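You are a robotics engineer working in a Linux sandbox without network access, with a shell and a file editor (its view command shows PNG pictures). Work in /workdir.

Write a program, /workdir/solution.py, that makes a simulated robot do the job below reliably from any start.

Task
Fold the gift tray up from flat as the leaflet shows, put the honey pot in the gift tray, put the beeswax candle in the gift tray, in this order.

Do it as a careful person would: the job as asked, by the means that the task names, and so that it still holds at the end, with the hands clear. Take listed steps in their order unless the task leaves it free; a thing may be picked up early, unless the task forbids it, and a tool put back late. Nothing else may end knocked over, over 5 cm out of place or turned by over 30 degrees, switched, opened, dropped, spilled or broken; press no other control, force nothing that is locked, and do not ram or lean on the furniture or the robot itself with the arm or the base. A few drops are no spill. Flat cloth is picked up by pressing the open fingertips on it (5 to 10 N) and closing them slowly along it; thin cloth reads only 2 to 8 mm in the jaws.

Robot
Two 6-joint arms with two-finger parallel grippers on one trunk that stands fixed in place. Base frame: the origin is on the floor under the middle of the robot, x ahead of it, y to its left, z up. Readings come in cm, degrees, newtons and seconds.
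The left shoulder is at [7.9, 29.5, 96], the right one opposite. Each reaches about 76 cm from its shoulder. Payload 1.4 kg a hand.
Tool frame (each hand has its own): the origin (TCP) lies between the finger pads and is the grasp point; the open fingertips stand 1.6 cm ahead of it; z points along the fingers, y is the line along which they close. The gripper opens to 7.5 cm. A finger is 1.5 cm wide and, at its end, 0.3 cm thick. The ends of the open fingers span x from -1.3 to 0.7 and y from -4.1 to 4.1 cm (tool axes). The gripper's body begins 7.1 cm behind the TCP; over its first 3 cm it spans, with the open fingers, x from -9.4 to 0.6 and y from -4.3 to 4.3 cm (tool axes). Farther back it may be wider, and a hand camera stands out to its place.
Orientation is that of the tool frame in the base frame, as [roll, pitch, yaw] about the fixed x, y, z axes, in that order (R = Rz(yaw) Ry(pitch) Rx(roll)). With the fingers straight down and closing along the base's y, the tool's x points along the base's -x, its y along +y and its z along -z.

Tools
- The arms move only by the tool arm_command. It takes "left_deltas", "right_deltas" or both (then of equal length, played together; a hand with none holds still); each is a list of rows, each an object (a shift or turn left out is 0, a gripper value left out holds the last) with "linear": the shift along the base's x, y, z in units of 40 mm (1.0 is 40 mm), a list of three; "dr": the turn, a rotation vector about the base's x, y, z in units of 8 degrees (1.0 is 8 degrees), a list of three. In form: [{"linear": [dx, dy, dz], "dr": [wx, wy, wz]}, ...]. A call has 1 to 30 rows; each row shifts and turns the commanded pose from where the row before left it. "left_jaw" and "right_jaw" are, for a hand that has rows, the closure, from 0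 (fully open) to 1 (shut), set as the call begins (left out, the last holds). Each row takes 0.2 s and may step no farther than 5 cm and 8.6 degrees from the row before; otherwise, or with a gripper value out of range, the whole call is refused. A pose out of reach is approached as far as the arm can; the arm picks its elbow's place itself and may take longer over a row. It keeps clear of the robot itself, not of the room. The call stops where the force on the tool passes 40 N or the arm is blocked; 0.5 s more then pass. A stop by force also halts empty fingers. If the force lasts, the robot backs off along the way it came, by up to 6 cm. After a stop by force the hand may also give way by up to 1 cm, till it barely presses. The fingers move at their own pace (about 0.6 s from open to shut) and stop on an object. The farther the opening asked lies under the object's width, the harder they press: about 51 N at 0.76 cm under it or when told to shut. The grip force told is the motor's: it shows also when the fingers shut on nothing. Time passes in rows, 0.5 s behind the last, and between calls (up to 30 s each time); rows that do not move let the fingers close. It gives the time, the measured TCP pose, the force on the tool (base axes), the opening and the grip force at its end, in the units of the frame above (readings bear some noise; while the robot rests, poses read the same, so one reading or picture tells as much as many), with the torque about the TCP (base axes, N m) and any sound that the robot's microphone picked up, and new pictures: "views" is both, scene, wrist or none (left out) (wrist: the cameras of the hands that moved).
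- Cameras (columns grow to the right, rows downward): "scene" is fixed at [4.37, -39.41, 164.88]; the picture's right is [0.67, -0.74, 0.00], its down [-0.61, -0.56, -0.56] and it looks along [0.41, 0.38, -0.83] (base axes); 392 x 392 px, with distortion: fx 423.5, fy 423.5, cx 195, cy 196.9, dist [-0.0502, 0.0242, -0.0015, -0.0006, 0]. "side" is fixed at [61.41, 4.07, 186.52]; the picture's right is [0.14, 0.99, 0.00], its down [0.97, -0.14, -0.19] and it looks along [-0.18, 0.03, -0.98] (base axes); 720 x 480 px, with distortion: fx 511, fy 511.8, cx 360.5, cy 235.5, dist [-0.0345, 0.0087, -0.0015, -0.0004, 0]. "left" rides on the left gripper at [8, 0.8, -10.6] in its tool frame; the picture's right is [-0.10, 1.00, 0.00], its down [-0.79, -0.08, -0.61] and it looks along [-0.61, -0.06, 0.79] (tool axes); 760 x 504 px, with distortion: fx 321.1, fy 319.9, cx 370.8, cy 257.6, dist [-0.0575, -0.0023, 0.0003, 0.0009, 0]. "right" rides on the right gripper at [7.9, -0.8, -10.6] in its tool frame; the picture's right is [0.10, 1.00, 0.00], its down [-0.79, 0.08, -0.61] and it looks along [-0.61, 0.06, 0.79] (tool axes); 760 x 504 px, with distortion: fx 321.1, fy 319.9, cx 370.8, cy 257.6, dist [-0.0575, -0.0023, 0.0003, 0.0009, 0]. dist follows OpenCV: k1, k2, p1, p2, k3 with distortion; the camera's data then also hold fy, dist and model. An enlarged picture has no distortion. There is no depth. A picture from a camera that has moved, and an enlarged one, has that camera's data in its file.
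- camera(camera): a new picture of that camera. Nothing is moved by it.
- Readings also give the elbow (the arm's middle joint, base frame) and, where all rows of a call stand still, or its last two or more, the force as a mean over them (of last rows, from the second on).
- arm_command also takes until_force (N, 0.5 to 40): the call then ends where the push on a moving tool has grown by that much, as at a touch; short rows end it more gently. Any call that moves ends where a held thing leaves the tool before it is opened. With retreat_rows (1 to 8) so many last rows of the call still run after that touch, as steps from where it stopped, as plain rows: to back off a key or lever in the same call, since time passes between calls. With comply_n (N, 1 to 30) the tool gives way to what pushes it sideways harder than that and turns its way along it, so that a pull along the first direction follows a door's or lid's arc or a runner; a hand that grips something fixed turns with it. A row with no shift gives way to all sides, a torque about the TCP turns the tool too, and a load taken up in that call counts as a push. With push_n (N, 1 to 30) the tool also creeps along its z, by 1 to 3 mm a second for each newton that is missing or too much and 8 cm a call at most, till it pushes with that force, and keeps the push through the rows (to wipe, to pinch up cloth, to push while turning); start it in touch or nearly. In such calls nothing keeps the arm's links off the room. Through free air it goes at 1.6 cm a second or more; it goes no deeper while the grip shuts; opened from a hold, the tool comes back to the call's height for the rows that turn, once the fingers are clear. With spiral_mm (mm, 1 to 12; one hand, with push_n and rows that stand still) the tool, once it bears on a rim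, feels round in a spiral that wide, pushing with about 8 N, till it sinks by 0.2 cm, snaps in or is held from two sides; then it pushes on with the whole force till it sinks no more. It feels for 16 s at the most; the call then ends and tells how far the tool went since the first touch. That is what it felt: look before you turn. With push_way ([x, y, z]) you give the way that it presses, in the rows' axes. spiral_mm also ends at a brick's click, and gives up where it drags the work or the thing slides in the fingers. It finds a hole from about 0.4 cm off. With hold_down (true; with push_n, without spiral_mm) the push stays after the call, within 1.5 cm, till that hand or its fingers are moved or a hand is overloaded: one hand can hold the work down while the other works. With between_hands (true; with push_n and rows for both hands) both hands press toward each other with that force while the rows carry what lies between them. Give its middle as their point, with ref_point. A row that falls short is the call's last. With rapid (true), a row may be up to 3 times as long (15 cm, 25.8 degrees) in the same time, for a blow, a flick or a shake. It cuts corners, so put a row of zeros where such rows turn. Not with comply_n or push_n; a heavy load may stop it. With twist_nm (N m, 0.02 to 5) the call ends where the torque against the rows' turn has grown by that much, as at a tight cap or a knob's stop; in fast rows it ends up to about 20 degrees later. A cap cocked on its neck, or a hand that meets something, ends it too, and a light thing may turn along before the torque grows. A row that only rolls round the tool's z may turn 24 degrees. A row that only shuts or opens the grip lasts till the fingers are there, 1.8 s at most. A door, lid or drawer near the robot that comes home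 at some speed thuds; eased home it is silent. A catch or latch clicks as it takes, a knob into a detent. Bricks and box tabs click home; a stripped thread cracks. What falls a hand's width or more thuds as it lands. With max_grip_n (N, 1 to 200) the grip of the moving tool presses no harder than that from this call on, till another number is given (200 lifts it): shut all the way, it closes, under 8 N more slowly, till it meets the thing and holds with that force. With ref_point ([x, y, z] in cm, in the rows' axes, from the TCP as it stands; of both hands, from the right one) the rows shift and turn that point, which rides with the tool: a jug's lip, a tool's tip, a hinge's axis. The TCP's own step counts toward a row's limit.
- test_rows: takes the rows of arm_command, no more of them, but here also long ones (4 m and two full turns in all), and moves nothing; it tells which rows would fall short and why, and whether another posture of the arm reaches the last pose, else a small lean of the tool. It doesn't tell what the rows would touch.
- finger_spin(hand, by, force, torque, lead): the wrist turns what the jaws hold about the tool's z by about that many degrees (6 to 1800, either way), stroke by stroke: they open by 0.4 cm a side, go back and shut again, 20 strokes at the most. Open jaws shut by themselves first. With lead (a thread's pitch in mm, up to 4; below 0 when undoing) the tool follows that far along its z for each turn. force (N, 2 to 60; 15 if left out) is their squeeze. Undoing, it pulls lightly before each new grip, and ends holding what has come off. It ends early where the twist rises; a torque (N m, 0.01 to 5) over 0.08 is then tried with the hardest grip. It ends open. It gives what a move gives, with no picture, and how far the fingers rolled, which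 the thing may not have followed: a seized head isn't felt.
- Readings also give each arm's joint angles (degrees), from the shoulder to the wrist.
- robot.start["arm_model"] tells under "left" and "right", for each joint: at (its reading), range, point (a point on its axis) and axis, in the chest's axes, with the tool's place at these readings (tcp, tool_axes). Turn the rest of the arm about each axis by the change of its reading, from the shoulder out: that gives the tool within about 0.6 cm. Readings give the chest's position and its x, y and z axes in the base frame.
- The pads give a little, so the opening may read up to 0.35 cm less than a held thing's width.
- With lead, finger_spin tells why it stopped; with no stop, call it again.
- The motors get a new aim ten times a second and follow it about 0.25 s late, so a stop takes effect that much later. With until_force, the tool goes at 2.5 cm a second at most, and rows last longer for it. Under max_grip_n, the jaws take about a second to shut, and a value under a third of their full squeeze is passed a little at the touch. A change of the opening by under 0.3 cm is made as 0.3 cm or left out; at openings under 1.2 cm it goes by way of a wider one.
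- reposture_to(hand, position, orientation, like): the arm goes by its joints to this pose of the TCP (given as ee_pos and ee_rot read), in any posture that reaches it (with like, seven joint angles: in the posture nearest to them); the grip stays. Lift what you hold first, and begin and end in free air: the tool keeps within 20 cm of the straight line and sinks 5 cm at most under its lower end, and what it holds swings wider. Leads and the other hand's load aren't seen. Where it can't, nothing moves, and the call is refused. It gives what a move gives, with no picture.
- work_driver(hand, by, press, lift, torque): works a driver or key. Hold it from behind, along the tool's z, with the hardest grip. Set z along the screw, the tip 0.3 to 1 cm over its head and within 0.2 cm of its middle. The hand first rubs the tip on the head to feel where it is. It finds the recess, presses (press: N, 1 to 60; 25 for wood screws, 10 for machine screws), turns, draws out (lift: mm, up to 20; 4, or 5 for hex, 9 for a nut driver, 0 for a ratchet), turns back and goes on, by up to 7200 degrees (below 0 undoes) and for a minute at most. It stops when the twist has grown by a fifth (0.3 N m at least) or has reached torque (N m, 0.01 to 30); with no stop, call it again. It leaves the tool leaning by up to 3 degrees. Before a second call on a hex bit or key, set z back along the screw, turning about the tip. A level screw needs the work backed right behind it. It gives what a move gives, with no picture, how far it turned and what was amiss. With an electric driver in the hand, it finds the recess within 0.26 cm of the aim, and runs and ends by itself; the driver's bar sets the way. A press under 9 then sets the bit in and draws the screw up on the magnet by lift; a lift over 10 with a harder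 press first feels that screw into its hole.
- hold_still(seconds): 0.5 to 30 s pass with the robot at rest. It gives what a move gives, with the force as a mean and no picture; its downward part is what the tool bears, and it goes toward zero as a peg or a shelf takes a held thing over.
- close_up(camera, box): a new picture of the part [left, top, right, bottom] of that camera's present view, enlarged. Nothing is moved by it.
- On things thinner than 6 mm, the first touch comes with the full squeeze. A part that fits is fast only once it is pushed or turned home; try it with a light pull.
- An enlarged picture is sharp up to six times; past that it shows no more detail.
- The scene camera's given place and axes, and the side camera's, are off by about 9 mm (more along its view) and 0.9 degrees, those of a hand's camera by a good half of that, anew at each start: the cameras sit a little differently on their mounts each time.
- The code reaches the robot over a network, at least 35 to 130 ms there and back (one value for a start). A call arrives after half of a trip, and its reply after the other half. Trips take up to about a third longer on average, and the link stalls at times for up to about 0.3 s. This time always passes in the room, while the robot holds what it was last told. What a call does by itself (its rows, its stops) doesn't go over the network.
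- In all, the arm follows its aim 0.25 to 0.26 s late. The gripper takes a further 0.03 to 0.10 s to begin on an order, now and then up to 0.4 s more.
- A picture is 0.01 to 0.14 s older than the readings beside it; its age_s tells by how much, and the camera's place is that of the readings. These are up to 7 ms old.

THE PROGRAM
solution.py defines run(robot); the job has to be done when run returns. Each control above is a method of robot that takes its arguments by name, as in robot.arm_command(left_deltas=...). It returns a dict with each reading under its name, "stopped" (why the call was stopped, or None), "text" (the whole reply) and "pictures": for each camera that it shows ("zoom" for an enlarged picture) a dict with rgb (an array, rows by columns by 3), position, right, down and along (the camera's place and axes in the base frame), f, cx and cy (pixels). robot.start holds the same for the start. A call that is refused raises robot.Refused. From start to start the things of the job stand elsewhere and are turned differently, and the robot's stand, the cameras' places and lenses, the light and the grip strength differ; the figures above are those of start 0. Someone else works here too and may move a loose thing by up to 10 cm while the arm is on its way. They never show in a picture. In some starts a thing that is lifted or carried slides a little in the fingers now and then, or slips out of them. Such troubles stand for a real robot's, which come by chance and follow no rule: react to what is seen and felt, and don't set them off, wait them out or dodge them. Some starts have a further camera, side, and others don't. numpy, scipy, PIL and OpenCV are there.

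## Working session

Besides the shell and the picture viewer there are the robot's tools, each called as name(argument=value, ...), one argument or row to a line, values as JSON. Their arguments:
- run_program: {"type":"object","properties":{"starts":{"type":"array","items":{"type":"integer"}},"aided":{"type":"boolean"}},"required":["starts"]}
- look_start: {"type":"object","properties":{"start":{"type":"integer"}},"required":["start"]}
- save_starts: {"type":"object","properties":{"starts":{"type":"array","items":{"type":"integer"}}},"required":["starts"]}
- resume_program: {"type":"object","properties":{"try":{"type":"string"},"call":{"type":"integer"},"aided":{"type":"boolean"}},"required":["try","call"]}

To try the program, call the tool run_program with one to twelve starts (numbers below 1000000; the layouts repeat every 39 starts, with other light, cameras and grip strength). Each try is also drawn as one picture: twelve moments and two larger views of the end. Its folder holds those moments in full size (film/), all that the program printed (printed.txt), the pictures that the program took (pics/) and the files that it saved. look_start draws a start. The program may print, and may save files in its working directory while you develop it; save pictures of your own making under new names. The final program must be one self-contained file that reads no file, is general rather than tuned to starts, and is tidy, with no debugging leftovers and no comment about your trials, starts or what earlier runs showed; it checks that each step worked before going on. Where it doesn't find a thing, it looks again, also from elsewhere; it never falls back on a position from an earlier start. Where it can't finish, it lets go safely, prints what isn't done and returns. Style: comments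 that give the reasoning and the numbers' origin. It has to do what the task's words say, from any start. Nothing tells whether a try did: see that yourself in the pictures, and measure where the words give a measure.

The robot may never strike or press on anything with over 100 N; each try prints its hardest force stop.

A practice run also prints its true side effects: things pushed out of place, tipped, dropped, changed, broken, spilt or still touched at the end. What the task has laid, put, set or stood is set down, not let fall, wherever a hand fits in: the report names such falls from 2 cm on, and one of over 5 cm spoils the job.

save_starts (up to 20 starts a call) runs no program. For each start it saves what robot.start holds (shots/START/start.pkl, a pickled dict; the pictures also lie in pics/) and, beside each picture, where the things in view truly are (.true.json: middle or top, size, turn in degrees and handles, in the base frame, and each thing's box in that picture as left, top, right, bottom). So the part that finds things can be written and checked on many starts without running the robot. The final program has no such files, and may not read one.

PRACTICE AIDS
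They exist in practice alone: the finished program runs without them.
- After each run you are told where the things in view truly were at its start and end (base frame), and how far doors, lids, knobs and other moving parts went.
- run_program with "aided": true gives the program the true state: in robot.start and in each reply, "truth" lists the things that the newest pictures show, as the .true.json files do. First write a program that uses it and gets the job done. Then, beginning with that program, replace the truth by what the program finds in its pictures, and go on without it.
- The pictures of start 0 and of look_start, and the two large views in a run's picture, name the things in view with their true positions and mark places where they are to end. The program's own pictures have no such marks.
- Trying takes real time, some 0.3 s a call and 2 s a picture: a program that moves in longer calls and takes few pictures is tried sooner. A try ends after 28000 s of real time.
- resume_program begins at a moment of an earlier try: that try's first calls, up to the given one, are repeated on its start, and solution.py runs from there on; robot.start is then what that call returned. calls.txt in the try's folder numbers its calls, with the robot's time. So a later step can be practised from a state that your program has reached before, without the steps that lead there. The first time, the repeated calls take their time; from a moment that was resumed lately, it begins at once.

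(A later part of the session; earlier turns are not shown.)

```bash
cd /workdir && cat src/f_job.py | head -420
```

```text
# ---------------------------------------------------------------- folding

# A crease keeps this part of a bend that is held for some seconds, less about 3 degrees.
KEPT, SETTING_TIME = 0.615, 4.0
# The ears fit under the rolled ends only if the long walls stand by themselves at 84 degrees or more.
WALL_ANGLE, EAR_ANGLE = 88.0, 88.0
# From 134 degrees on the roots of a wall's ears bear on the floor; this force takes it on to about 147.
CREASING_FORCE = 15.0
FIRST_BEND, DROOP, ROCK = 115.0, 10.0, 65.0
SCOOP_GAP, EAR_GAP, STRADDLE = 5.5, 5.0, 3.0
SLIDING_FORCE, PIN_FORCE = 4.5, 11.0
# The inner fingertip's way in rolling an end: u, z, the hand's tilt, the opening.
ROLL = [(20.0, 11.0, 22, 0.0), (19.5, 4.8, 22, 0.0), (17.0, 5.3, 22, 0.0), (15.0, 6.8, 22, 0.0), (13.0, 7.5, 22, 0.0),
        (10.5, 7.5, 22, 5.0), (9.0, 7.5, 22, 5.0), (6.6, 7.2, 22, 5.0), (4.7, 6.0, 22, 5.0),
        (4.7, 4.4, 12, 4.5), (5.2, 3.0, 4, 3.9), (5.6, 1.8, 0, 3.5), (6.1, 0.9, 0, 3.0), (6.8, 0.8, 0, 2.2)]


def springs_back_to(bend):
    return KEPT * bend - 3


def overbend_for(angle):
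    return (angle + 3) / KEPT


def leanings(tilts=(14, 28), ways=range(0, 360, 45), cameras=range(90, 271, 45)):
    """(tilt, tool axes) for a finger that only has to press."""
    return [(tilt, pointing(camera, tilt, way)) for camera in cameras
            for tilt, way in [(0, 0), *itertools.product(tilts, ways)]]


class Folder(Mover):
    """The leaflet's steps. Each one looks before it touches the tray, and looks again at what it has done."""

    def __init__(self, robot):
        super().__init__(robot)
        self.presses = dict.fromkeys(SIGNS, 0)
        self.clicked = set()
        self.outcomes = [{}]

    def survey(self):
        """Calibrates the arms on the flat blank, and finds it, the table's edge, the pot and the candle."""
        start = self.robot.start["pictures"]
        shots = [(arm, view, arm.joints_in(view)) for arm in self.arms for view in [View(start[arm.name])]]
        for arm in self.arms:
            self.synchronise(arm)
        # From the outside across the table, then back at its front edge, then forward at the things.
        stations = [((38, 27, 97), 110, 5, 0), ((30, 18, 93), 165, 15, 180), ((30, 27, 99), 180, 8, 0),
                    ((34, 36, 95), 200, 4, 180), ((33, 16, 96), 215, 4, 180)]
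        for number, ((x, y, z), camera, tilt, way) in enumerate(stations):
            x, y = [x, y] + min(self.variety - 1, 1) * self.dice.uniform(0, 6, 2)
            self.travel({arm: Pose([x, y * arm.side, z], pointing(camera * arm.side, tilt, way)) for arm in self.arms},
                        gaps=dict.fromkeys(self.arms, OPEN))
            shots += [(arm, *self.picture(arm)) for arm in self.arms]
            if number == 2:
                for arm in self.arms:
                    self.tracker.seat_camera(arm, [view for owner, view, _ in shots if owner is arm])
            if number >= 2 and self.make_out(shots):
                return
        raise Failed("the blank, the table's edge, the pot or the candle was not found")

    def make_out(self, shots):
        """Tries to find everything in the survey's pictures, taking the newest ones first."""
        self.tray.state[[0, 1, 5]] = 42, 0, 0
        self.tray.state[:] = search([view for _, view, _ in shots[-2:]], self.tray, 26, 2.0, 90, 5.0).state
        self.tracker.doubt(10, 30)
        sights = []
        for arm, view, joints in shots[::-1]:
            if self.tracker.fit(arm, view, joints, 6, 10):
                sights.append((arm, view, joints))
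        for arm, view, joints in sights:
            arm.place_camera(view, arm.true_pose(joints), arm.error)
        if not all(sum(owner is arm for owner, _, _ in sights) >= 2 for arm in self.arms):
            return False
        views = [view for _, view, _ in sights]
        self.edge = find_table_edge(views, 0)
        if self.edge is None:
            return False
        for name in SHAPES:
            self.things[name] = find_thing(name, views, self.tray, (self.edge + 4, -55), (self.edge + 40, 62))
        self.things = {name: foot for name, foot in self.things.items() if foot is not None}
        return len(self.things) == len(SHAPES)

    def watching(self, arm, distance=25):
        """A pose beside the tray from which this hand's camera sees it in the clear half of its picture."""
        axes = pointing(180 + 15 * arm.side, 35, -90 * arm.side)
        point = self.tray.middle - axes @ [-1, 0, distance]
        return self.above(arm, Pose([max(point[0], 30), *point[1:]], axes), CRUISE)

    def begin_alone(self, options, what, gap):
        """Brings a hand to the first pose of the best (score, arm, poses, ...), while the other watches from afar."""
        idle = {arm: self.watching(arm, 36) for arm in self.arms}
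        paths, *chosen = self.choose([(score, {arm: poses, self.other(arm): [idle[self.other(arm)]] * len(poses)},
                                       arm, poses, *more) for score, arm, poses, *more in options], what)
        self.travel({arm: poses[0] for arm, poses in paths.items()}, gaps={chosen[0]: gap})
        return chosen

    def expect(self, hinges, *outcomes):
        """Notes the angles that a step may leave these creases at, the intended ones first."""
        angles = [*outcomes, [self.tray[hinge] for hinge in hinges]]
        self.outcomes = [dict(zip(hinges, np.atleast_1d(outcome))) for outcome in angles]

    def review(self):
        """Sets both hands to watch, and finds what has become of the tray and where the things now stand."""
        self.travel({arm: self.watching(arm) for arm in self.arms})
        for arm in self.arms:
            if length(arm.pose.point - arm.aim.point) > 1.2 or length(turn_vector(arm.pose.axes @ arm.aim.axes.T)) > 2.2:
                self.synchronise(arm)
        self.tray.lay()
        self.tracker.doubt(0.8, 4, folds=dict.fromkeys(HINGES, 2.5))
        for e in self.clicked:
            # A locked end holds its ears and the long walls square, and hides the edges that would show it.
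            for hinge in [("wall", s) for s in SIGNS] + [("ear", e, s) for s in SIGNS]:
                self.tray[hinge] = 89
                self.tracker.reset(36 + HINGES.index(hinge), 0.5)
        views = self.look(*self.arms, guesses=self.outcomes)
        self.outcomes = [{}]
        self.notice(views)
        edge = find_table_edge(views, 0)
        if edge is not None and abs(edge - self.edge) < 1.5:
            self.edge = edge

    def has_moved(self, *arms):
        """Looks at the tray once more, and tells whether it is no longer where the hands were sent for it."""
        before = self.tray.copy()
        self.look(*arms)
        return length(self.tray.middle - before.middle) > 1.5 or abs(wrap(self.tray.yaw - before.yaw)) > 6

    # ---- sliding the flat blank

    def slide(self, stages):
        """Slides the flat blank through these states with a fingertip of each hand pressed on it."""
        tray = self.tray
        choices = {arm: [] for arm in self.arms}
        for arm, (u, v) in itertools.product(self.arms, itertools.product((-11.5, -6, 0, 6, 11.5), (-8.5, 0, 8.5))):
            points = np.array([stage.at(u, v, CARD) for stage in stages])
            if points[:, 0].min() > self.edge + 3 and (points[2] - stages[2].middle)[1] * arm.side > 4:
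                # Fingers that point the way they go put no load on the soft wrist.
                way = (points[-1] - points[0]) / (length(points[-1] - points[0]) + 2)
                postures = [(self.ease(arm, poses[::2]) + axes[:, 2] @ way - tilt / 150, poses)
                            for tilt, axes in leanings() for poses in [[touching(point, axes) for point in points]]]
                choices[arm] += sorted(postures, key=lambda posture: -posture[0])[:4]
        # Fingers far apart and on opposite sides of the middle steer best.
        options = [(min(a, b, apart(left[::2], 0, right[::2], 0) - 5) + length(left[0].point - right[0].point) / 30
                    - length(left[0].point + right[0].point - 2 * tray.middle) / 20,
                    {arm: [poses[0].moved(4 * UP)] + [pose.pressing(-SLIDING_FORCE * UP) for pose in poses]
                     for arm, poses in zip(self.arms, (left, right))})
                   for (a, left), (b, right) in itertools.product(*choices.values())]
        paths, = self.choose(options, "slide the blank")
        self.travel({arm: poses[0] for arm, poses in paths.items()}, gaps=dict.fromkeys(self.arms, 0.0))
        if self.has_moved(*self.arms):
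            return
        self.press({arm: poses[1] for arm, poses in paths.items()}, SLIDING_FORCE)
        # The soft arms trail and the fingers creep, so what is still missing is seen and made up.
        goal, spots = stages[-1], {arm: tray.local(arm.pose.point) for arm in self.arms}
        for _ in range(5):
            spin, shift = wrap(goal.yaw - tray.yaw), goal.middle - tray.middle
            creep = max(length(tray.local(arm.pose.point) - spot) for arm, spot in spots.items())
            if abs(spin) < 4 and length(shift) < 0.9 or creep > 3:
                break
            drags = {arm: [arm.aim.turned(part * spin * UP, tray.middle).moved(part * shift * [1, 1, 0]).point
                           for part in np.linspace(0.25, 1, 4)] for arm in self.arms}
            drags = {arm: [Pose(point, arm.aim.axes, arm.force) for point in points] for arm, points in drags.items()}
            if (min(self.room(arm, poses) for arm, poses in drags.items()) < 0.3 or self.objection(drags)
                    or max(length(arm.aim.point - arm.pose.point) for arm in self.arms) > 3.5):
                break
            self.move(drags, pace=1.5, rest=2)
            tray.move(0.7 * spin * UP, tray.middle, 0.7 * shift).lay()
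            self.tracker.doubt(2, 10)
            self.look(*self.arms, span=4, loaded=True)
        self.move({arm: [arm.pose.moved(UP), arm.pose.moved([0, 2 * arm.side, 6])] for arm in self.arms}, pace=2.5, rest=1)

    def way_to_edge(self):
        """The next stages toward lying lengthwise to the robot, with one end flap out over the table's edge."""
        askew = wrap(self.tray.yaw, 180)
        # The robot's column, at x = 8.2, stops the blank's end, which is up to 21 cm from its middle.
        x = max(self.edge + (9 if abs(askew) < 40 else 13), 31)
        plans = [self.tray.stages([x, lane], np.clip(-askew, -50, 50)) for lane in np.arange(-14, 15, 2)]
        # Both hands work best in the middle, but the blank must pass the pot and the candle.
        return max(plans, key=lambda plan: 10 * min(self.berth(*plan[1:]), 3) - abs(plan[-1].middle[1]))

    def arrived(self, stages, shift, spin):
        return length(stages[-1].middle - self.tray.middle) < shift and abs(wrap(stages[-1].yaw - self.tray.yaw)) < spin

    # ---- the creases

    def swing(self, arm, hinge, hold, angle):
        """Turns a gripped panel about its crease; the table holds the floor against it."""
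        angles = np.linspace(self.tray.lay()[hinge], angle, int(abs(angle - self.tray[hinge]) / 12) + 2)
        self.go(arm, *[self.tray.folded(hinge, a).place(hinge, hold) for a in angles], pace=0.9, rest=1)
        self.tray[hinge] = angle

    def crease(self, arm, hinge, hold, bend):
        """Overbends a gripped panel, follows it back to where it stands by itself, and lets go."""
        self.swing(arm, hinge, hold, bend)
        self.wait(SETTING_TIME)
        self.swing(arm, hinge, hold, springs_back_to(bend))
        self.let_go(arm)

    def pinch(self, arm):
        self.grip(arm, 0)
        # The card reads 0.2 cm in the jaws.
        if arm.gap < 0.08:
            raise Failed("the fingers missed the card")

    def let_go(self, arm):
        self.grip(arm, STRADDLE)
        self.go(arm, arm.aim.back(4.5), pace=1.5)

    def wall_holds(self, s, places=(-3, 0, 3), leans=(-30, -15, 0, 15, 30)):
        return [on_panel(u, s * (WALL_HINGE + 2.3), lean - 90 * s, flip)
                for u in places for lean in leans for flip in SIGNS]

    def scoops(self, hand, s, places):
        """The two best ways (score, poses) for a hand to slip a finger under a flat wall and swing it up."""
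        tray, ways = self.tray, []
        for hold in self.wall_holds(s, places):
            swing = [tray.folded(("wall", s), a).place(("wall", s), hold) for a in (35, 80, FIRST_BEND)]
            # The lower fingertip goes 2.4 cm in under the wall, clear of the table, where it would jam.
            entry = touching(tray.at(hold.point[0], s * (WALL_EDGE - 2.4), 0.6), swing[0].axes, SCOOP_GAP)
            outside = entry.moved(4.5 * s * tray.axes[:, 1])
            poses = [outside.moved(3 * UP), outside, entry]
            ways.append((min(self.ease(hand, poses, SCOOP_GAP), self.ease(hand, swing)), poses))
        return sorted(ways, key=lambda way: -way[0])[:2]

    def scoop(self, hand, wall, entry, pivot, axis, tip):
        """Has the blank tipped about an axis by tip(degrees) till a wall's edge is up, and goes in under it."""
        tray, flat = self.tray, self.tray.copy()
        spot = wall, flat.local(entry.point)[0], wall[1] * WALL_EDGE
        rate = np.radians(np.cross(axis, flat.face(*spot)[0] - pivot)[2])
        for _ in range(6):
            edge = tray.face(*spot)[0]
            if 2.0 < edge[2] - TABLE < 4.4:
                self.go(hand, entry.moved((edge - flat.face(*spot)[0]) * [1, 1, 0]), pace=0.8)
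                tray.state[:] = flat.state
                return
            more = np.clip((TABLE + 3.0 - edge[2]) / rate, -6, 12)
            tip(more)
            tray.move(more * axis, pivot)
            self.tracker.doubt(0.7, 2, 6, dict.fromkeys(HINGES, 3.0))
            self.look(self.other(hand), hand)
        raise Failed("the blank did not tip up")

    def stand_up(self, hand, wall):
        """Shuts the fingers on the wall that lies on the lower one, and folds it."""
        self.expect([wall], springs_back_to(FIRST_BEND) - 5, 45, 22)
        self.pinch(hand)
        self.tray[wall] = 30
        self.tracker.doubt(1.0, 3, 3, {wall: 5})
        self.look(self.other(hand), loaded=True)
        self.go(self.other(hand), self.watching(self.other(hand), 36), pace=3)
        self.crease(hand, wall, self.tray.hold_of(wall, hand.pose), FIRST_BEND)

    def first_wall(self):
        """Seesaws the blank on the table's edge to get under a long wall, and folds that."""
        tray = self.tray
        far, options = np.sign(tray.axes[0, 0]), []
        for hand in self.arms:
            presser, s, presses = self.other(hand), int(far * hand.side), []
            for lever, v, tilt, way in itertools.product((2.6, 1.9, 1.2), (2.5, 4.5), (15, 22, 30, 38, 46), (12, 30)):
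                point = tray.at(0, -s * v, CARD)
                point += tray.axes[:, 0] * (self.edge - lever - point[0]) / tray.axes[0, 0]
                touch = touching(point, pointing(180, tilt, 180 - hand.side * way))
                poses = [touch.moved([3.5, 0, 3]), touch, touch.moved(-0.6 * lever * UP)]
                # The nearer to the robot, the more its guard makes the hand lean back over the rising blank.
                tcp = forward(presser.side, presser.solve(touch.point, touch.axes)[0])[0]
                shy = max(19 - 0.08 * tilt + way / 30 - tcp[0], 0)
                presses.append((min(self.ease(presser, poses), 1.5) + lever / 2 - max(tilt - 22, 0) / 20 - shy, poses, lever))
            options += [(min(a, apart(scoop[1:], SCOOP_GAP, press[1:], 0) - 3) + b / 2, {hand: scoop, presser: press},
                         hand, ("wall", s), lever)
                        for a, scoop in self.scoops(hand, s, (3 * far, 5.5 * far)) for b, press, lever in presses]
        paths, hand, wall, lever = self.choose(options, "seesaw the blank")
        presser = self.other(hand)
        self.travel({arm: poses[0] for arm, poses in paths.items()}, gaps={hand: SCOOP_GAP, presser: 0})
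        if self.has_moved(*self.arms):
            return
        self.move({arm: poses[1:2] for arm, poses in paths.items()}, pace=0.5)
        # The soft arm goes little more than half of the way that it is sent against the card.
        self.scoop(hand, wall, paths[hand][2], np.array([self.edge, 0, TABLE]), -LEFT,
                   lambda more: self.go(presser, presser.aim.moved(-1.8 * lever * sin(more) * UP), pace=0.3, rest=1))
        self.go(presser, paths[presser][1].moved(0.7 * UP), paths[presser][0], pace=0.5)
        self.travel({presser: self.watching(presser)})
        self.stand_up(hand, wall)

    def take(self, arm, panel, hold):
        """Goes down over a standing panel from just above it and grips it. Returns the grip as it came out."""
        pose = self.tray.place(panel, hold)
        self.go(arm, pose.back(4.5), pose)
        self.pinch(arm)
        return self.tray.hold_of(panel, arm.pose)

    def second_wall(self, s):
        """Tips the blank up by the standing wall to get under the other one, and folds that."""
        tray, standing, options = self.tray, ("wall", -s), []
        pivot, axis = tray.at(0, -s * WALL_HINGE), s * tray.axes[:, 0]
        for hand in self.arms:
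            holder = self.other(hand)
            for (a, scoop), hold in itertools.product(self.scoops(hand, s, (-3, 0, 3)), self.wall_holds(-s)):
                pose = tray.place(standing, hold)
                poses = [pose.back(4.5), pose, pose.turned(24 * axis, pivot)]
                b = min(self.ease(holder, poses, STRADDLE), apart(scoop, SCOOP_GAP, poses, STRADDLE) - 5)
                options.append((min(a, b) + (a + b) / 10, {hand: scoop, holder: poses}, hand, hold))
        paths, hand, hold = self.choose(options, "tip the blank up")
        holder, before = self.other(hand), tray.copy()
        self.travel({arm: poses[0] for arm, poses in paths.items()}, gaps={hand: SCOOP_GAP, holder: STRADDLE})
        if self.has_moved(*self.arms):
            return
        _, outside, entry = tray.follow(before, paths[hand])
        self.go(hand, outside)
        self.take(holder, standing, hold)
        upright = holder.aim

        def tip(more):
            self.go(holder, holder.aim.turned(more * axis, pivot), pace=0.6, rest=1)

        # The crease opens by some degrees before it bears the blank's weight.
        tip(DROOP)
        tray[standing] -= DROOP
        self.scoop(hand, ("wall", s), entry, pivot, axis, tip)
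        self.go(holder, upright, pace=0.6)
        tray[standing] += DROOP
        self.let_go(holder)
        self.travel({holder: self.watching(holder)})
        self.stand_up(hand, ("wall", s))

    def ways_across(self):
        """(score, stages) of the best ways to lie crosswise, turning either way, so that each hand has one end."""
        tray, ways = self.tray, []
        for spin in wrap(np.array([90, -90]) - tray.yaw):
            plans = [tray.stages([max(self.edge + 7, x), lane], spin) for x in (32, 35, 38) for lane in range(-8, 15, 2)]
            ways += [max(((min(self.berth(*plan[1:]), 3) - abs(plan[-1].middle[1]) / 20 - abs(plan[-1].middle[0] - 35) / 10,
                           plan) for plan in plans), key=lambda way: way[0])] if abs(spin) < 110 else []
        return ways

    def turn_across(self):
        """Drags the tray round by a wall; where the wrist can't do all of the turn, half of it is done."""
        tray, options = self.tray, []
        for (berth, stages), count, s, upright in itertools.product(self.ways_across(), (5, 3), SIGNS, (0, 1)):
            wall = "wall", s
            held = [stage.folded(wall, max(tray[wall], 85 * upright)) for stage in stages[:count]]
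            for arm, hold in itertools.product(self.arms, self.wall_holds(s, (0,))):
                poses = [stage.place(wall, hold) for stage in [tray, *held[::2], stages[count - 1]]]
                poses = [poses[0].back(4.5)] + poses + [poses[-1].back(4.5)]
                room = min(self.ease(arm, poses, STRADDLE), berth, 1.5)
                if room > 0.2:
                    options.append((min(room, 0.8) * count + (room + berth) / 4, arm, poses, wall, hold, held))
        arm, _, wall, hold, held = self.begin_alone(options, "turn the tray", STRADDLE)
        if self.has_moved(*self.arms):
            return
        hold = self.take(arm, wall, hold)
        self.go(arm, *[stage.place(wall, hold).moved(0.7 * UP) for stage in [tray, *held[1:]]])
        tray.state[:6] = held[-1].state[:6]
        self.go(arm, tray.place(wall, hold), pace=0.5)
        self.let_go(arm)

    def pin(self, works, spots, swept, what, gap):
        """Chooses among (score, arm, poses, ...) for one hand, and pins the floor at one of the spots with the other.

        The pinning hand keeps clear of the tray as it is and as it will be (swept). Returns the
        working hand, which is then at its first pose, its poses and the rest; None if the tray has moved.
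        """
        tray, options, walls = self.tray, [], self.tray.rim("floor")
        for worker in self.arms:
            holder = self.other(worker)
            best = sorted((work for work in works if work[1] is worker and work[0] > 0), key=lambda work: -work[0])[:6]
            for spot, (tilt, axes) in itertools.product(spots, leanings()) if best else ():
                touch = touching(tray.at(*spot, CARD), axes)
                pin = [touch.moved(7.5 * UP), touch]
                b = min(self.ease(holder, pin, 0, tray), self.ease(holder, pin[1:], 0, swept),
                        2 * finger_room(touch, 0, walls) - 0.5) - tilt / 100
                for a, _, poses, *more in best if b > 0 else ():
                    c = apart(poses, gap, pin[1:], 0) - 5
                    options.append((min(a, b, c) + (a + b + min(c, 5)) / 10,
                                    {worker: poses, holder: pin + [touch.pressing(-PIN_FORCE * UP)] * (len(poses) - 2)},
                                    worker, *more))
        paths, worker, *more = self.choose(options, what)
        holder, before = self.other(worker), tray.copy()
        self.travel({arm: poses[0] for arm, poses in paths.items()}, gaps={worker: gap, holder: 0})
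        if self.has_moved(*self.arms):
            return None
        touch, = tray.follow(before, paths[holder][1:2])
        self.press({holder: touch}, PIN_FORCE)
        self.tracker.doubt(0.3, 1.5)
        self.look(worker)
        return worker, tray.follow(before, paths[worker]), *more

    def unpin(self, holder):
        self.go(holder, holder.pose, holder.pose.moved(7.5 * UP), pace=2)

    def set_wall(self, s):
        """Pushes a wall over the floor and presses its crease, so that it stands upright afterward."""
        tray, wall, works = self.tray, ("wall", s), []
        bend, inward = overbend_for(WALL_ANGLE), -s * tray.axes[:, 1]
        top = np.array([tray.face(wall, u, s * WALL_EDGE)[0] for u in np.arange(-6, 6, 0.3)])
        # The push is square to the overbent wall. A wall that has been pressed before and still leans needs more.
        push = (CREASING_FORCE + 1.5 * self.presses[s]) * (0.47 * inward - 0.88 * UP)
        for arm, u, (tilt, axes) in itertools.product(self.arms, (-3, 3), leanings((20, 35))):
            if axes[:, 2] @ inward > -0.01 and tray.at(u, 0)[1] * arm.side > tray.middle[1] * arm.side:
                faces = [tray.folded(wall, a).face(wall, u, s * (WALL_HINGE + 4.1)) for a in np.linspace(tray[wall], bend, 9)]
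                arc = [touching(point, axes, 0, normal) for point, normal in faces]
                poses = [arc[0].moved(5 * UP - 2.5 * inward), arc[0].moved(-2.5 * inward)] + arc
                # A flank that overhangs the wall's top edge would jam on it.
                flank = min(finger_room(arc[0], 0, top) + 0.5, 0.3)
                room = min(self.ease(arm, poses, 0, tray, wall), 2)
                works.append((min(room + axes[:, 2] @ inward, 3 * room, 1.5 + 4 * flank), arm, poses + [arc[-1].pressing(push)]))
        taken = self.pin(works, [(u, -2.5 * s) for u in (-5, 5)], tray.folded(wall, bend), "push a wall over", 0)
        if taken:
            arm, (*poses, _) = taken
            self.expect([wall, ("ear", 1, s), ("ear", -1, s)], (WALL_ANGLE, -13, -13), (94, -35, -35), (78, 0, 0))
            self.go(arm, *poses[:3], pace=0.8, rest=1)
            self.insist(arm, poses[3:], 5.5)
            self.presses[s] += 1
            self.go(arm, poses[-1].pressing(push))
            self.wait(SETTING_TIME)
            self.go(arm, poses[-1], *poses[-3::-2], poses[0])
            self.unpin(self.other(arm))

    def arm_at(self, e):
```

```bash
cd /workdir && sed -n '420,543p' src/f_job.py
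```

```text
    def arm_at(self, e):
        """The arm on the side of this end of the crosswise tray."""
        return self.arm(e * self.tray.axes[1, 0])

    def fold_ear(self, e, s):
        """Grips an ear from above and swings it in across the end."""
        tray, arm, ear, works = self.tray, self.arm_at(e), ("ear", e, s), []
        # The whole swing is more than the wrist can roll, so one finger pushes the ear as far as 20 degrees.
        angles = np.linspace(max(tray[ear], 20), overbend_for(EAR_ANGLE), 5)
        for lean, flip in itertools.product((-30, -15, 0, 15, 30), SIGNS):
            hold = on_panel(e * (EAR_HINGE + 3.7), s * (WALL_HINGE + 2.5), lean - 90 * s, flip)
            swing = [tray.folded(ear, a).place(ear, hold) for a in angles]
            astride = Pose(tray.place(ear, hold).point, swing[0].axes)
            poses = [astride.moved(4.5 * UP), astride] + swing
            works.append((min(self.ease(arm, poses[:2], EAR_GAP, tray), self.ease(arm, swing, 0.3, tray, ear)),
                          arm, poses, hold))
        places = (6, 11.5) if tray["outer", -e] < 10 else (6,)
        taken = self.pin(works, [(-e * u, v) for u in places for v in (-2, 2)], tray, "fold an ear", EAR_GAP)
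        if taken:
            _, poses, hold = taken
            self.expect([ear], EAR_ANGLE, 65, 45, 22)
            self.go(arm, *poses[:3])
            self.pinch(arm)
            tray[ear] = angles[0]
            hold = tray.hold_of(ear, arm.pose)
            tray["wall", s] = WALL_ANGLE
            self.crease(arm, ear, hold, angles[-1])
            self.unpin(self.other(arm))

    def raise_end(self, e):
        """Rocks the tray up over the crease of an end flap, which lies on the table; the flap then stands off it."""
        tray, flap, options = self.tray, ("outer", e), []
        pivot, axis = tray.at(e * OUTER_HINGE, 0), e * tray.axes[:, 1]
        for arm, s in itertools.product(self.arms, SIGNS):
            for hold in self.wall_holds(s, leans=(-35, -20, 20, 35)):
                pose = tray.place(("wall", s), hold)
                poses = [pose.back(4.5)] + [pose.turned(a * axis, pivot) for a in np.linspace(0, ROCK, 4)]
                room = min(self.ease(arm, poses[:2], STRADDLE, tray, ("wall", s)), self.ease(arm, poses))
                options.append((room * max(-poses[-1].axes[2, 2], 0.1), arm, poses, ("wall", s), hold))
        arm, _, wall, hold = self.begin_alone(options, "rock the tray", STRADDLE)
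        if self.has_moved(*self.arms):
            return
        self.expect([flap], springs_back_to(ROCK) - 5, 20)
        self.take(arm, wall, hold)
        pivot, axis = tray.at(e * OUTER_HINGE, 0), e * tray.axes[:, 1]
        poses = [arm.aim.turned(a * axis, pivot) for a in np.linspace(0, ROCK, 7)]
        self.go(arm, *poses[1:], pace=0.9)
        self.wait(SETTING_TIME)
        self.go(arm, *poses[-2::-1], pace=0.9)
        self.let_go(arm)

    def roll_end(self, e):
        """Sweeps an end flap up and over with one finger while the other backs it, and seats its tabs."""
        tray, arm, works = self.tray, self.arm_at(e), []
        inward = angle_of(*(-e * tray.axes[:2, 0]))
        for camera in (90, -90):
            poses = []
            for u, z, tilt, gap in ROLL:
                axes = pointing(inward + camera, tilt, inward)
                closing = axes[:, 1] * np.sign(axes[:, 1] @ unit(inward))
                poses.append(Pose(tray.at(e * u, 0, z) - gap / 2 * closing, axes))
            works.append((min(self.ease(arm, poses[:5]), self.ease(arm, poses[5:], 5.0)), arm, poses))
        taken = self.pin(works, [(-e * u, v) for u in (4, 6) for v in (-2.5, 0, 2.5)], tray, "roll an end", 0)
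        if taken:
            self.heard = ""
            self.expect([("outer", e), ("top", e), ("inner", e)], (90, 90, 90), (52, 54, 58), (52, 54, 30), (52, 30, 5))
            for (*_, gap), pose in zip(ROLL[1:], taken[1][1:]):
                self.insist(arm, [pose], 4.0, gap=gap, pace=0.6)
            self.seat_tabs(arm, e)
            self.unpin(self.other(arm))
            if "click" in self.heard:
                self.clicked.add(e)
                self.travel({self.other(arm): self.watching(self.other(arm))})
                self.level_top(arm, e)

    def seat_tabs(self, arm, e):
        """Pinches the rolled end shut and draws its inner wall down, which puts the tabs into their slots."""
        # The tabs scrape over the floor for their last 2 cm, and jam unless they are pushed from low down.
        for height in (0.9, 1.9, 1.4):
            pose = Pose(self.tray.at(e * EAR_HINGE, 0, height), arm.aim.axes)
            self.nudge(arm, pose, gap=0 if height < 1 else None)
            self.grip(arm, 0)
            # Lightly shut fingers slip on the outer wall and take the inner one down with them.
            self.grip(arm, 0, 6)
            self.nudge(arm, pose.moved(-0.5 * UP).pressing(-11 * UP), rest=2)
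            self.nudge(arm, arm.pose)
            if "click" in self.heard:
                break
            self.grip(arm, 1.4)
        self.grip(arm, STRADDLE)
        self.go(arm, pose.moved(7 * UP), pace=1.5)

    def level_top(self, arm, e):
        """Presses the strip on top of a rolled end level, since its creases' friction leaves it 10 degrees short."""
        # Turned by 40 degrees, the shut fingertips span the strip with half a cm to spare on either side.
        touches = [Pose(self.tray.at(e * (EAR_HINGE - 0.45), 0, END_HEIGHT), turn(spin * UP) @ arm.aim.axes)
                   for spin in (40, -40)]
        touch = max(touches, key=lambda pose: self.ease(arm, [pose]))
        self.go(arm, touch.moved(2.5 * UP), gap=0, pace=1.5)
        self.press({arm: touch}, 17)
        self.go(arm, arm.pose, touch.moved(3 * UP))

    def locked(self, e):
        return e in self.clicked and self.tray["outer", e] > 75

    def next_fold(self):
        """The leaflet's first step that is not done yet, as (method, arguments...); None when the tray stands."""
        tray = self.tray
        low, high = sorted(SIGNS, key=lambda s: tray["wall", s])
        open_ends = [e for e in SIGNS if not self.locked(e)]
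        if tray["wall", high] < 40:
            stages = self.way_to_edge()
            placed = self.arrived(stages, 4, 7) and abs(stages[-1].middle - tray.middle)[0] < 1.5
            return (self.first_wall,) if placed else (self.slide, stages)
        if tray["wall", low] < 40:
            return self.second_wall, low
        if open_ends and not any(self.arrived(stages, 5, 15) for _, stages in self.ways_across()):
            return (self.turn_across,)
        if len(open_ends) == 2 and tray["wall", low] < 82:
            return self.set_wall, low
        todo = ([(self.fold_ear, e, s) for e in open_ends for s in SIGNS if not 78 < tray["ear", e, s] < 102]
                + [(self.raise_end, e) for e in open_ends if tray["outer", e] < 27]
                + [(self.roll_end, e) for e in open_ends])
        return todo[0] if todo else None
```

```bash
cd /workdir && cat src/e_move.py
```

```text
# ---------------------------------------------------------------- moving

OPEN = 7.5
# Balls round the hand (x, y, z from the TCP, radius): body, finger rail, wrist, camera and its stalk.
HAND = np.array([[-4.4, 0, -11.6, 4.8], [-4.4, 3.2, -9.2, 2.6], [-4.4, -3.2, -9.2, 2.6], [-4.4, 0, -17.5, 4.3],
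                 [-7.6, 0, -8.9, 2.0], [8.4, 0, -11.8, 2.0], [3.5, 0, -13.0, 1.5]])
FINGER = np.array([[-0.2, 0.3, 0.5, 1.0], [-1.5, 0.5, -2.4, 1.7], [-3.0, 0.7, -5.4, 2.3]])
# The robot's guard keeps the hand off its own beam, which acts like a box up to this x and z.
BEAM = np.array([16.0, 86.0])
# Hands pass over the table at this height, above the pot and the upright end flaps (11.5 cm).
CRUISE = TABLE + 14


def balls(poses, gap):
    """Centres (pose, ball, 3) and radii of the balls round the hand; the fingers' come last."""
    fingers = FINGER + [0, gap / 2, 0, 0]
    local = np.r_[HAND, fingers, fingers * [1, -1, 1, 1]]
    points, axes = np.array([p.point for p in poses]), np.array([p.axes for p in poses])
    return points[:, None] + (local[:, :3] - TIP) @ axes.transpose(0, 2, 1), local[:, 3]


def finger_room(pose, gap, points):
    """The least distance of points from the fingers: wedges that widen by 30 degrees along -x and 13 along y."""
    x, y, z = ((points - pose.point) @ pose.axes).T
    out = abs(y) - gap / 2
    return np.max([x - 0.7, (-0.75 - x) * cos(30) + z * sin(30), out - 0.3 + z * sin(13), -out, z, -z - 9], 0).min()


def apart(poses, gap, others, other_gap):
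    """The least distance between two hands that go through these poses together."""
    (a, radii), (b, other_radii) = balls(poses, gap), balls(others, other_gap)
    return (length(a[:, :, None] - b[:, None]) - radii[:, None] - other_radii).min()


class Mover:
    """The robot's calls, with the arms' friction, calibration and surroundings taken into account."""

    def __init__(self, robot):
        self.robot = robot
        self.arms = [Arm("left", 1, robot.start), Arm("right", -1, robot.start)]
        self.tracker = Tracker(self.arms)
        self.tray = self.tracker.tray
        self.edge = None
        self.things, self.placed = {}, []
        self.heard = ""
        # After a step has gone wrong, its postures' scores are shaken by up to this factor, so that another is tried.
        self.variety, self.dice = 1.0, np.random.default_rng(0)

    def arm(self, side):
        return self.arms[0 if side > 0 else 1]

    def other(self, arm):
        return self.arm(-arm.side)

    def call(self, control, **arguments):
        try:
            reply = getattr(self.robot, control)(**arguments)
        except self.robot.Refused as refusal:
            raise Failed(f"a move was refused ({refusal})")
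        for arm in self.arms:
            if f"{arm.name}_ee_pos" in reply:
                arm.read(reply)
        self.heard += str(reply.get("heard", ""))
        return reply

    def wait(self, seconds):
        self.call("hold_still", seconds=seconds)

    def synchronise(self, arm):
        """Makes the robot's command for this hand a known one; the hand must be in free air."""
        tcp, axes = forward(arm.side, arm.measured)
        joints = arm.measured.copy()
        self.call("reposture_to", hand=arm.name, position=tcp.tolist(),
                  orientation=Rotation.from_matrix(axes).as_euler("xyz", degrees=True).tolist())
        arm.adopt(joints)

    def move(self, paths, pace=1.0, gaps=None, rest=0, **options):
        """Takes hands through equally long lists of poses in step, at pace cm a row, and sets their openings."""
        gaps = gaps or {}
        starts = {arm: arm.aim for arm in paths}
        steps = []
        for ends in zip(*paths.values()):
            legs = list(zip(starts.values(), ends))
            count = int(np.ceil(max(max(length(b.point - a.point) / pace, (length(b.force) - length(a.force)) / 0.9,
                                        length(turn_vector(b.axes @ a.axes.T)) / min(7.5, 7 * pace), 0.1)
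                                    for a, b in legs)))
            steps += [[a.towards(b, (k + 1) / count) for a, b in legs] for k in range(count)]
            starts = dict(zip(paths, ends))
        for k, arm in enumerate(paths):
            if steps and self.spare(arm, [step[k] for step in steps]) < 0:
                raise Failed(f"the {arm.name} hand cannot reach")
        rows = {arm: [] for arm in [*paths, *gaps]}
        for step in steps:
            commands = {arm: arm.command(pose) for arm, pose in zip(paths, step)}
            # A row may be 5 cm and 8.6 degrees long at most.
            count = int(max(max(length(end[0] - arm.sent[0]) / 4.8, length(turn_vector(end[1] @ arm.sent[1].T)) / 8.4)
                            for arm, end in commands.items())) + 1
            for arm in rows:
                rows[arm] += [row(arm.sent, commands[arm], 1 / count) if arm in paths else {}] * count
                arm.sent = commands.get(arm, arm.sent)
        total = max(len(next(iter(rows.values()))) + rest, 1)
        size = int(np.ceil(total / np.ceil(total / 30)))
        for first in range(0, total, size):
            arguments = {f"{arm.name}_deltas": (rows[arm] + [{}] * total)[first:min(first + size, total)] for arm in rows}
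            arguments.update({f"{arm.name}_jaw": 1 - gap / OPEN for arm, gap in gaps.items()})
            reply = self.call("arm_command", **arguments, **options)
            # Fingers that only open are sometimes told as out of reach, when the hand merely sags by 3 degrees.
            trouble = reply["stopped"] or next((key for key in reply if "out of reach" in key and paths), None)
            if trouble:
                # A stop makes the measured poses the command, for both arms.
                for arm in self.arms if reply["stopped"] else paths:
                    arm.adopt(arm.measured)
                raise (Slipped if "left the tool" in trouble else Failed)(f"a move ended early ({trouble})")

    def go(self, arm, *poses, gap=None, **options):
        self.move({arm: list(poses)}, gaps=None if gap is None else {arm: gap}, **options)

    def grip(self, arm, gap, force=200):
        """Opens or shuts the fingers, and gives them the time for it; a force of 200 means no limit."""
        self.move({}, gaps={arm: gap}, rest=4, max_grip_n=force)

    def press(self, touches, force):
        """Sets fingertips down and presses; at 11 cm/s the first touch alone would pass the 40 N stop."""
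        self.move({arm: [touch.moved(0.8 * UP)] for arm, touch in touches.items()}, pace=1.5, rest=1)
        if any(length(arm.pose.point - arm.aim.point) > 1.5 for arm in touches):
            raise Failed("a finger came down on something")
        self.move({arm: [touch.pressing(-force * UP)] for arm, touch in touches.items()}, pace=0.2, rest=1)

    def nudge(self, arm, pose, **options):
        """A move with card loose between the fingers, which the robot may take for a held thing that gets lost."""
        other, aim = self.other(arm), self.other(arm).aim
        try:
            self.go(arm, pose, **options)
        except Slipped:
            self.go(other, aim)
            self.go(arm, pose, **options)

    def insist(self, arm, poses, limit=7.0, **options):
        """Goes from pose to pose against the card, pressing with whatever it takes to keep up, up to a limit."""
        for pose in poses:
            # In its softest direction an arm gives 1 cm to 1.3 N.
            force = arm.force + 1.3 * (arm.aim.point - arm.pose.point)
            self.nudge(arm, pose.pressing(force * limit / max(length(force), limit)), rest=1, **options)

    def above(self, arm, pose, height):
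        """The pose raised to a height, and eased toward a comfortable one as far as the joints need it."""
        raised = pose.moved(max(height - pose.point[2], 0) * UP)
        outward = (pose.point - SHOULDER * [1, arm.side, 1])[:2]
        away = angle_of(*outward)
        camera = away + 180 + np.clip(wrap(angle_of(*pose.axes[:2, 0]) - away - 180), -100, 100)
        easy = Pose(raised.point - max(length(outward) - 50, 0) * unit(away), pointing(camera, 20, away))
        eased = [raised.towards(easy, part) for part in np.linspace(0, 1, 9)]
        return max(eased, key=lambda candidate: min(self.spare(arm, [candidate]), 4))

    def route(self, arm, goal, height=CRUISE):
        """Poses that lead up to a height, across by the joints, and down to a goal."""
        ends = [self.above(arm, pose, height) for pose in (arm.aim, goal)]
        first, last = (arm.solve(pose.point, pose.axes)[0] for pose in ends)
        across = []
        for part in np.linspace(0, 1, int(abs(last - first).max() / 20) + 2)[1:-1]:
            pose = arm.true_pose(first + part * (last - first))
            pose.point[2] = ends[0].point[2] * (1 - part) + ends[1].point[2] * part
            across.append(self.above(arm, pose, height))
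        return [ends[0]] + across + [ends[1], goal]

    def routes(self, goals, height=CRUISE):
        routes = {arm: self.route(arm, goal, height) for arm, goal in goals.items()}
        count = max(map(len, routes.values()))
        return {arm: r[:-2] + r[-2:-1] * (count - len(r) + 1) + r[-1:] for arm, r in routes.items()}

    def travel(self, goals, height=CRUISE, gaps=None):
        """Brings free hands to their goals at the same time."""
        self.move(self.routes(goals, height), pace=3.5, gaps=gaps, rest=1)

    def parking(self, arm):
        return Pose([34, 30 * arm.side, CRUISE + 4], pointing(180))

    def park(self, *arms):
        self.travel({arm: self.parking(arm) for arm in arms})

    def spare(self, arm, poses):
        return arm.solve(np.array([p.point for p in poses]), np.array([p.axes for p in poses]))[1].min()

    def room(self, arm, poses, gap=0.0, tray=None, ignore=None):
        """The least clearance (cm) of a hand in these poses; 4 degrees to a joint's limit count as 1 cm."""
        centres, radii = balls(poses, gap)
        body, body_radii = centres[:, :len(HAND)], radii[:len(HAND)]
        rooms = [self.spare(arm, poses) / 4, (body[..., 2] - body_radii).min() - TABLE + 1,
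                 (length(np.maximum(body[..., ::2] - BEAM, 0)) - body_radii).min() + 1]
        for name, foot in self.things.items():
            if name != ignore:
                beyond = np.stack([length((centres - foot)[..., :2]) - 2.6, (centres - foot)[..., 2] - 6.5], -1)
                rooms.append((length(np.maximum(beyond, 0)) - radii).min())
        if self.edge is not None:
            # The leaflet's stand is at the back of the table; the hands keep to the front 40 cm.
            rooms.append(self.edge + 42 - (centres[..., 0] + radii).max())
        if tray:
            rim = tray.rim(ignore)
            rooms.append((length(body[:, :, None] - rim[::3]) - body_radii[:, None]).min() + 1)
            rooms.append(0.5 + 2 * min(finger_room(pose, gap, rim) for pose in poses))
        self.rooms = rooms
        return min(rooms)

    def berth(self, *trays):
        """How far the tray in these states stays from the pot and the candle."""
        rim = np.concatenate([tray.rim() for tray in trays])
        return min(length((rim - foot)[:, :2]).min() - 2.6 for foot in self.things.values())

    def ease(self, arm, poses, *arguments, **options):
        """A posture's score: its room, up to 3 cm, less a little for a twisted wrist."""
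        twist = abs(arm.solve(poses[0].point, poses[0].axes)[0][5])
        return min(self.room(arm, poses, *arguments, **options), 3) * (1 - twist / 800)

    def objection(self, paths):
        """What the robot's own guards have against taking hands through these poses in step, if anything."""
        rows = {}
        for arm, poses in paths.items():
            if self.spare(arm, poses) < 0.5:
                return f"{arm.name} hand cannot reach"
            ends = [arm.sent, *map(copy.copy(arm).command, poses)]
            rows[f"{arm.name}_deltas"] = [row(a, b) for a, b in zip(ends, ends[1:])]
        text = self.call("test_rows", **rows)["text"]
        return text if "short" in text else ""

    def choose(self, options, what):
        """The best of (score, {arm: poses}, ...) that the robot allows, together with the way there."""
        options = sorted((option for option in options if option[0] > 0),
                         key=lambda option: -option[0] * self.dice.uniform(1, self.variety))
        barred, asked = set(), 0
        for _, paths, *more in options:
            marks = {arm: (arm, poses[-1].point.tobytes(), poses[-1].axes.tobytes()) for arm, poses in paths.items()}
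            if barred.isdisjoint(marks.values()) and (asked := asked + 1) <= 40:
                routes = self.routes({arm: poses[0] for arm, poses in paths.items()})
                objection = self.objection({arm: routes[arm][:-1] + poses for arm, poses in paths.items()})
                if not objection:
                    return paths, *more
                # Unless the hands are in each other's way, a posture that fails will fail with any partner.
                barred.update(marks[arm] for arm in paths if f"{arm.name} hand" in objection and "other arm" not in objection)
        raise Failed(f"no posture was found to {what}")

    def picture(self, arm):
        view = View(self.robot.camera(camera=arm.name)["pictures"][arm.name])
        joints = arm.joints_in(view)
        arm.place_camera(view, arm.true_pose(joints), arm.error)
        return view, joints

    def notice(self, views, reach=13):
        """Looks for the things on the table round where they last stood. Returns the names of those seen."""
        seen = []
        for name, foot in self.things.items():
            # From lower than 37 degrees a picture says little about the distance.
            steep = [view for view in views if (view.position - foot)[2] > 0.6 * length(view.position - foot)]
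            if steep and name not in self.placed:
                alone = sum(length(other - foot) < 2 * reach for other in self.things.values()) == 1
                low, high = np.clip([foot[:2] - reach, foot[:2] + reach], [self.edge, -99], [self.edge + 42, 99])
                found = find_thing(name, steep, self.tray, low, high, alone)
                if found is not None:
                    self.things[name] = found
                    seen.append(name)
        return seen

    def look(self, *arms, span=1.5, loaded=False, guesses=({},)):
        """Fits the tray in new pictures of these hands, searching wider if it is not where it was expected.

        Each guess gives angles that creases may now have; the first one is what was intended.
        """
        tracker, pictures = self.tracker, [(arm, *self.picture(arm)) for arm in arms]
        for reach, yaw_reach in (span, 4 * span), (12, 30):
            before, results = (tracker.state, tracker.spread), []
            for guess in guesses:
                tracker.store(*before)
                for hinge, angle in guess.items():
                    self.tray[hinge] = angle
                    tracker.reset(36 + HINGES.index(hinge), 8)
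                scores = [tracker.fit(*picture, reach, yaw_reach, loaded) for picture in pictures]
                if any(scores):
                    scores = [score or tracker.fit(*picture, 0.5, 2, loaded) for score, picture in zip(scores, pictures)]
                    results.append((sum(scores) + 3 * (guess is guesses[0]), tracker.state, tracker.spread))
            if results:
                tracker.store(*max(results, key=lambda result: result[0])[1:])
                return [view for _, view, _ in pictures]
            tracker.store(*before)
            tracker.doubt(6, 20, 6.0 * (abs(self.tray.state[3:5]).max() > 2), {h: 8.0 for h in HINGES if self.tray[h] > 5})
        raise Failed("the tray was not seen")
```

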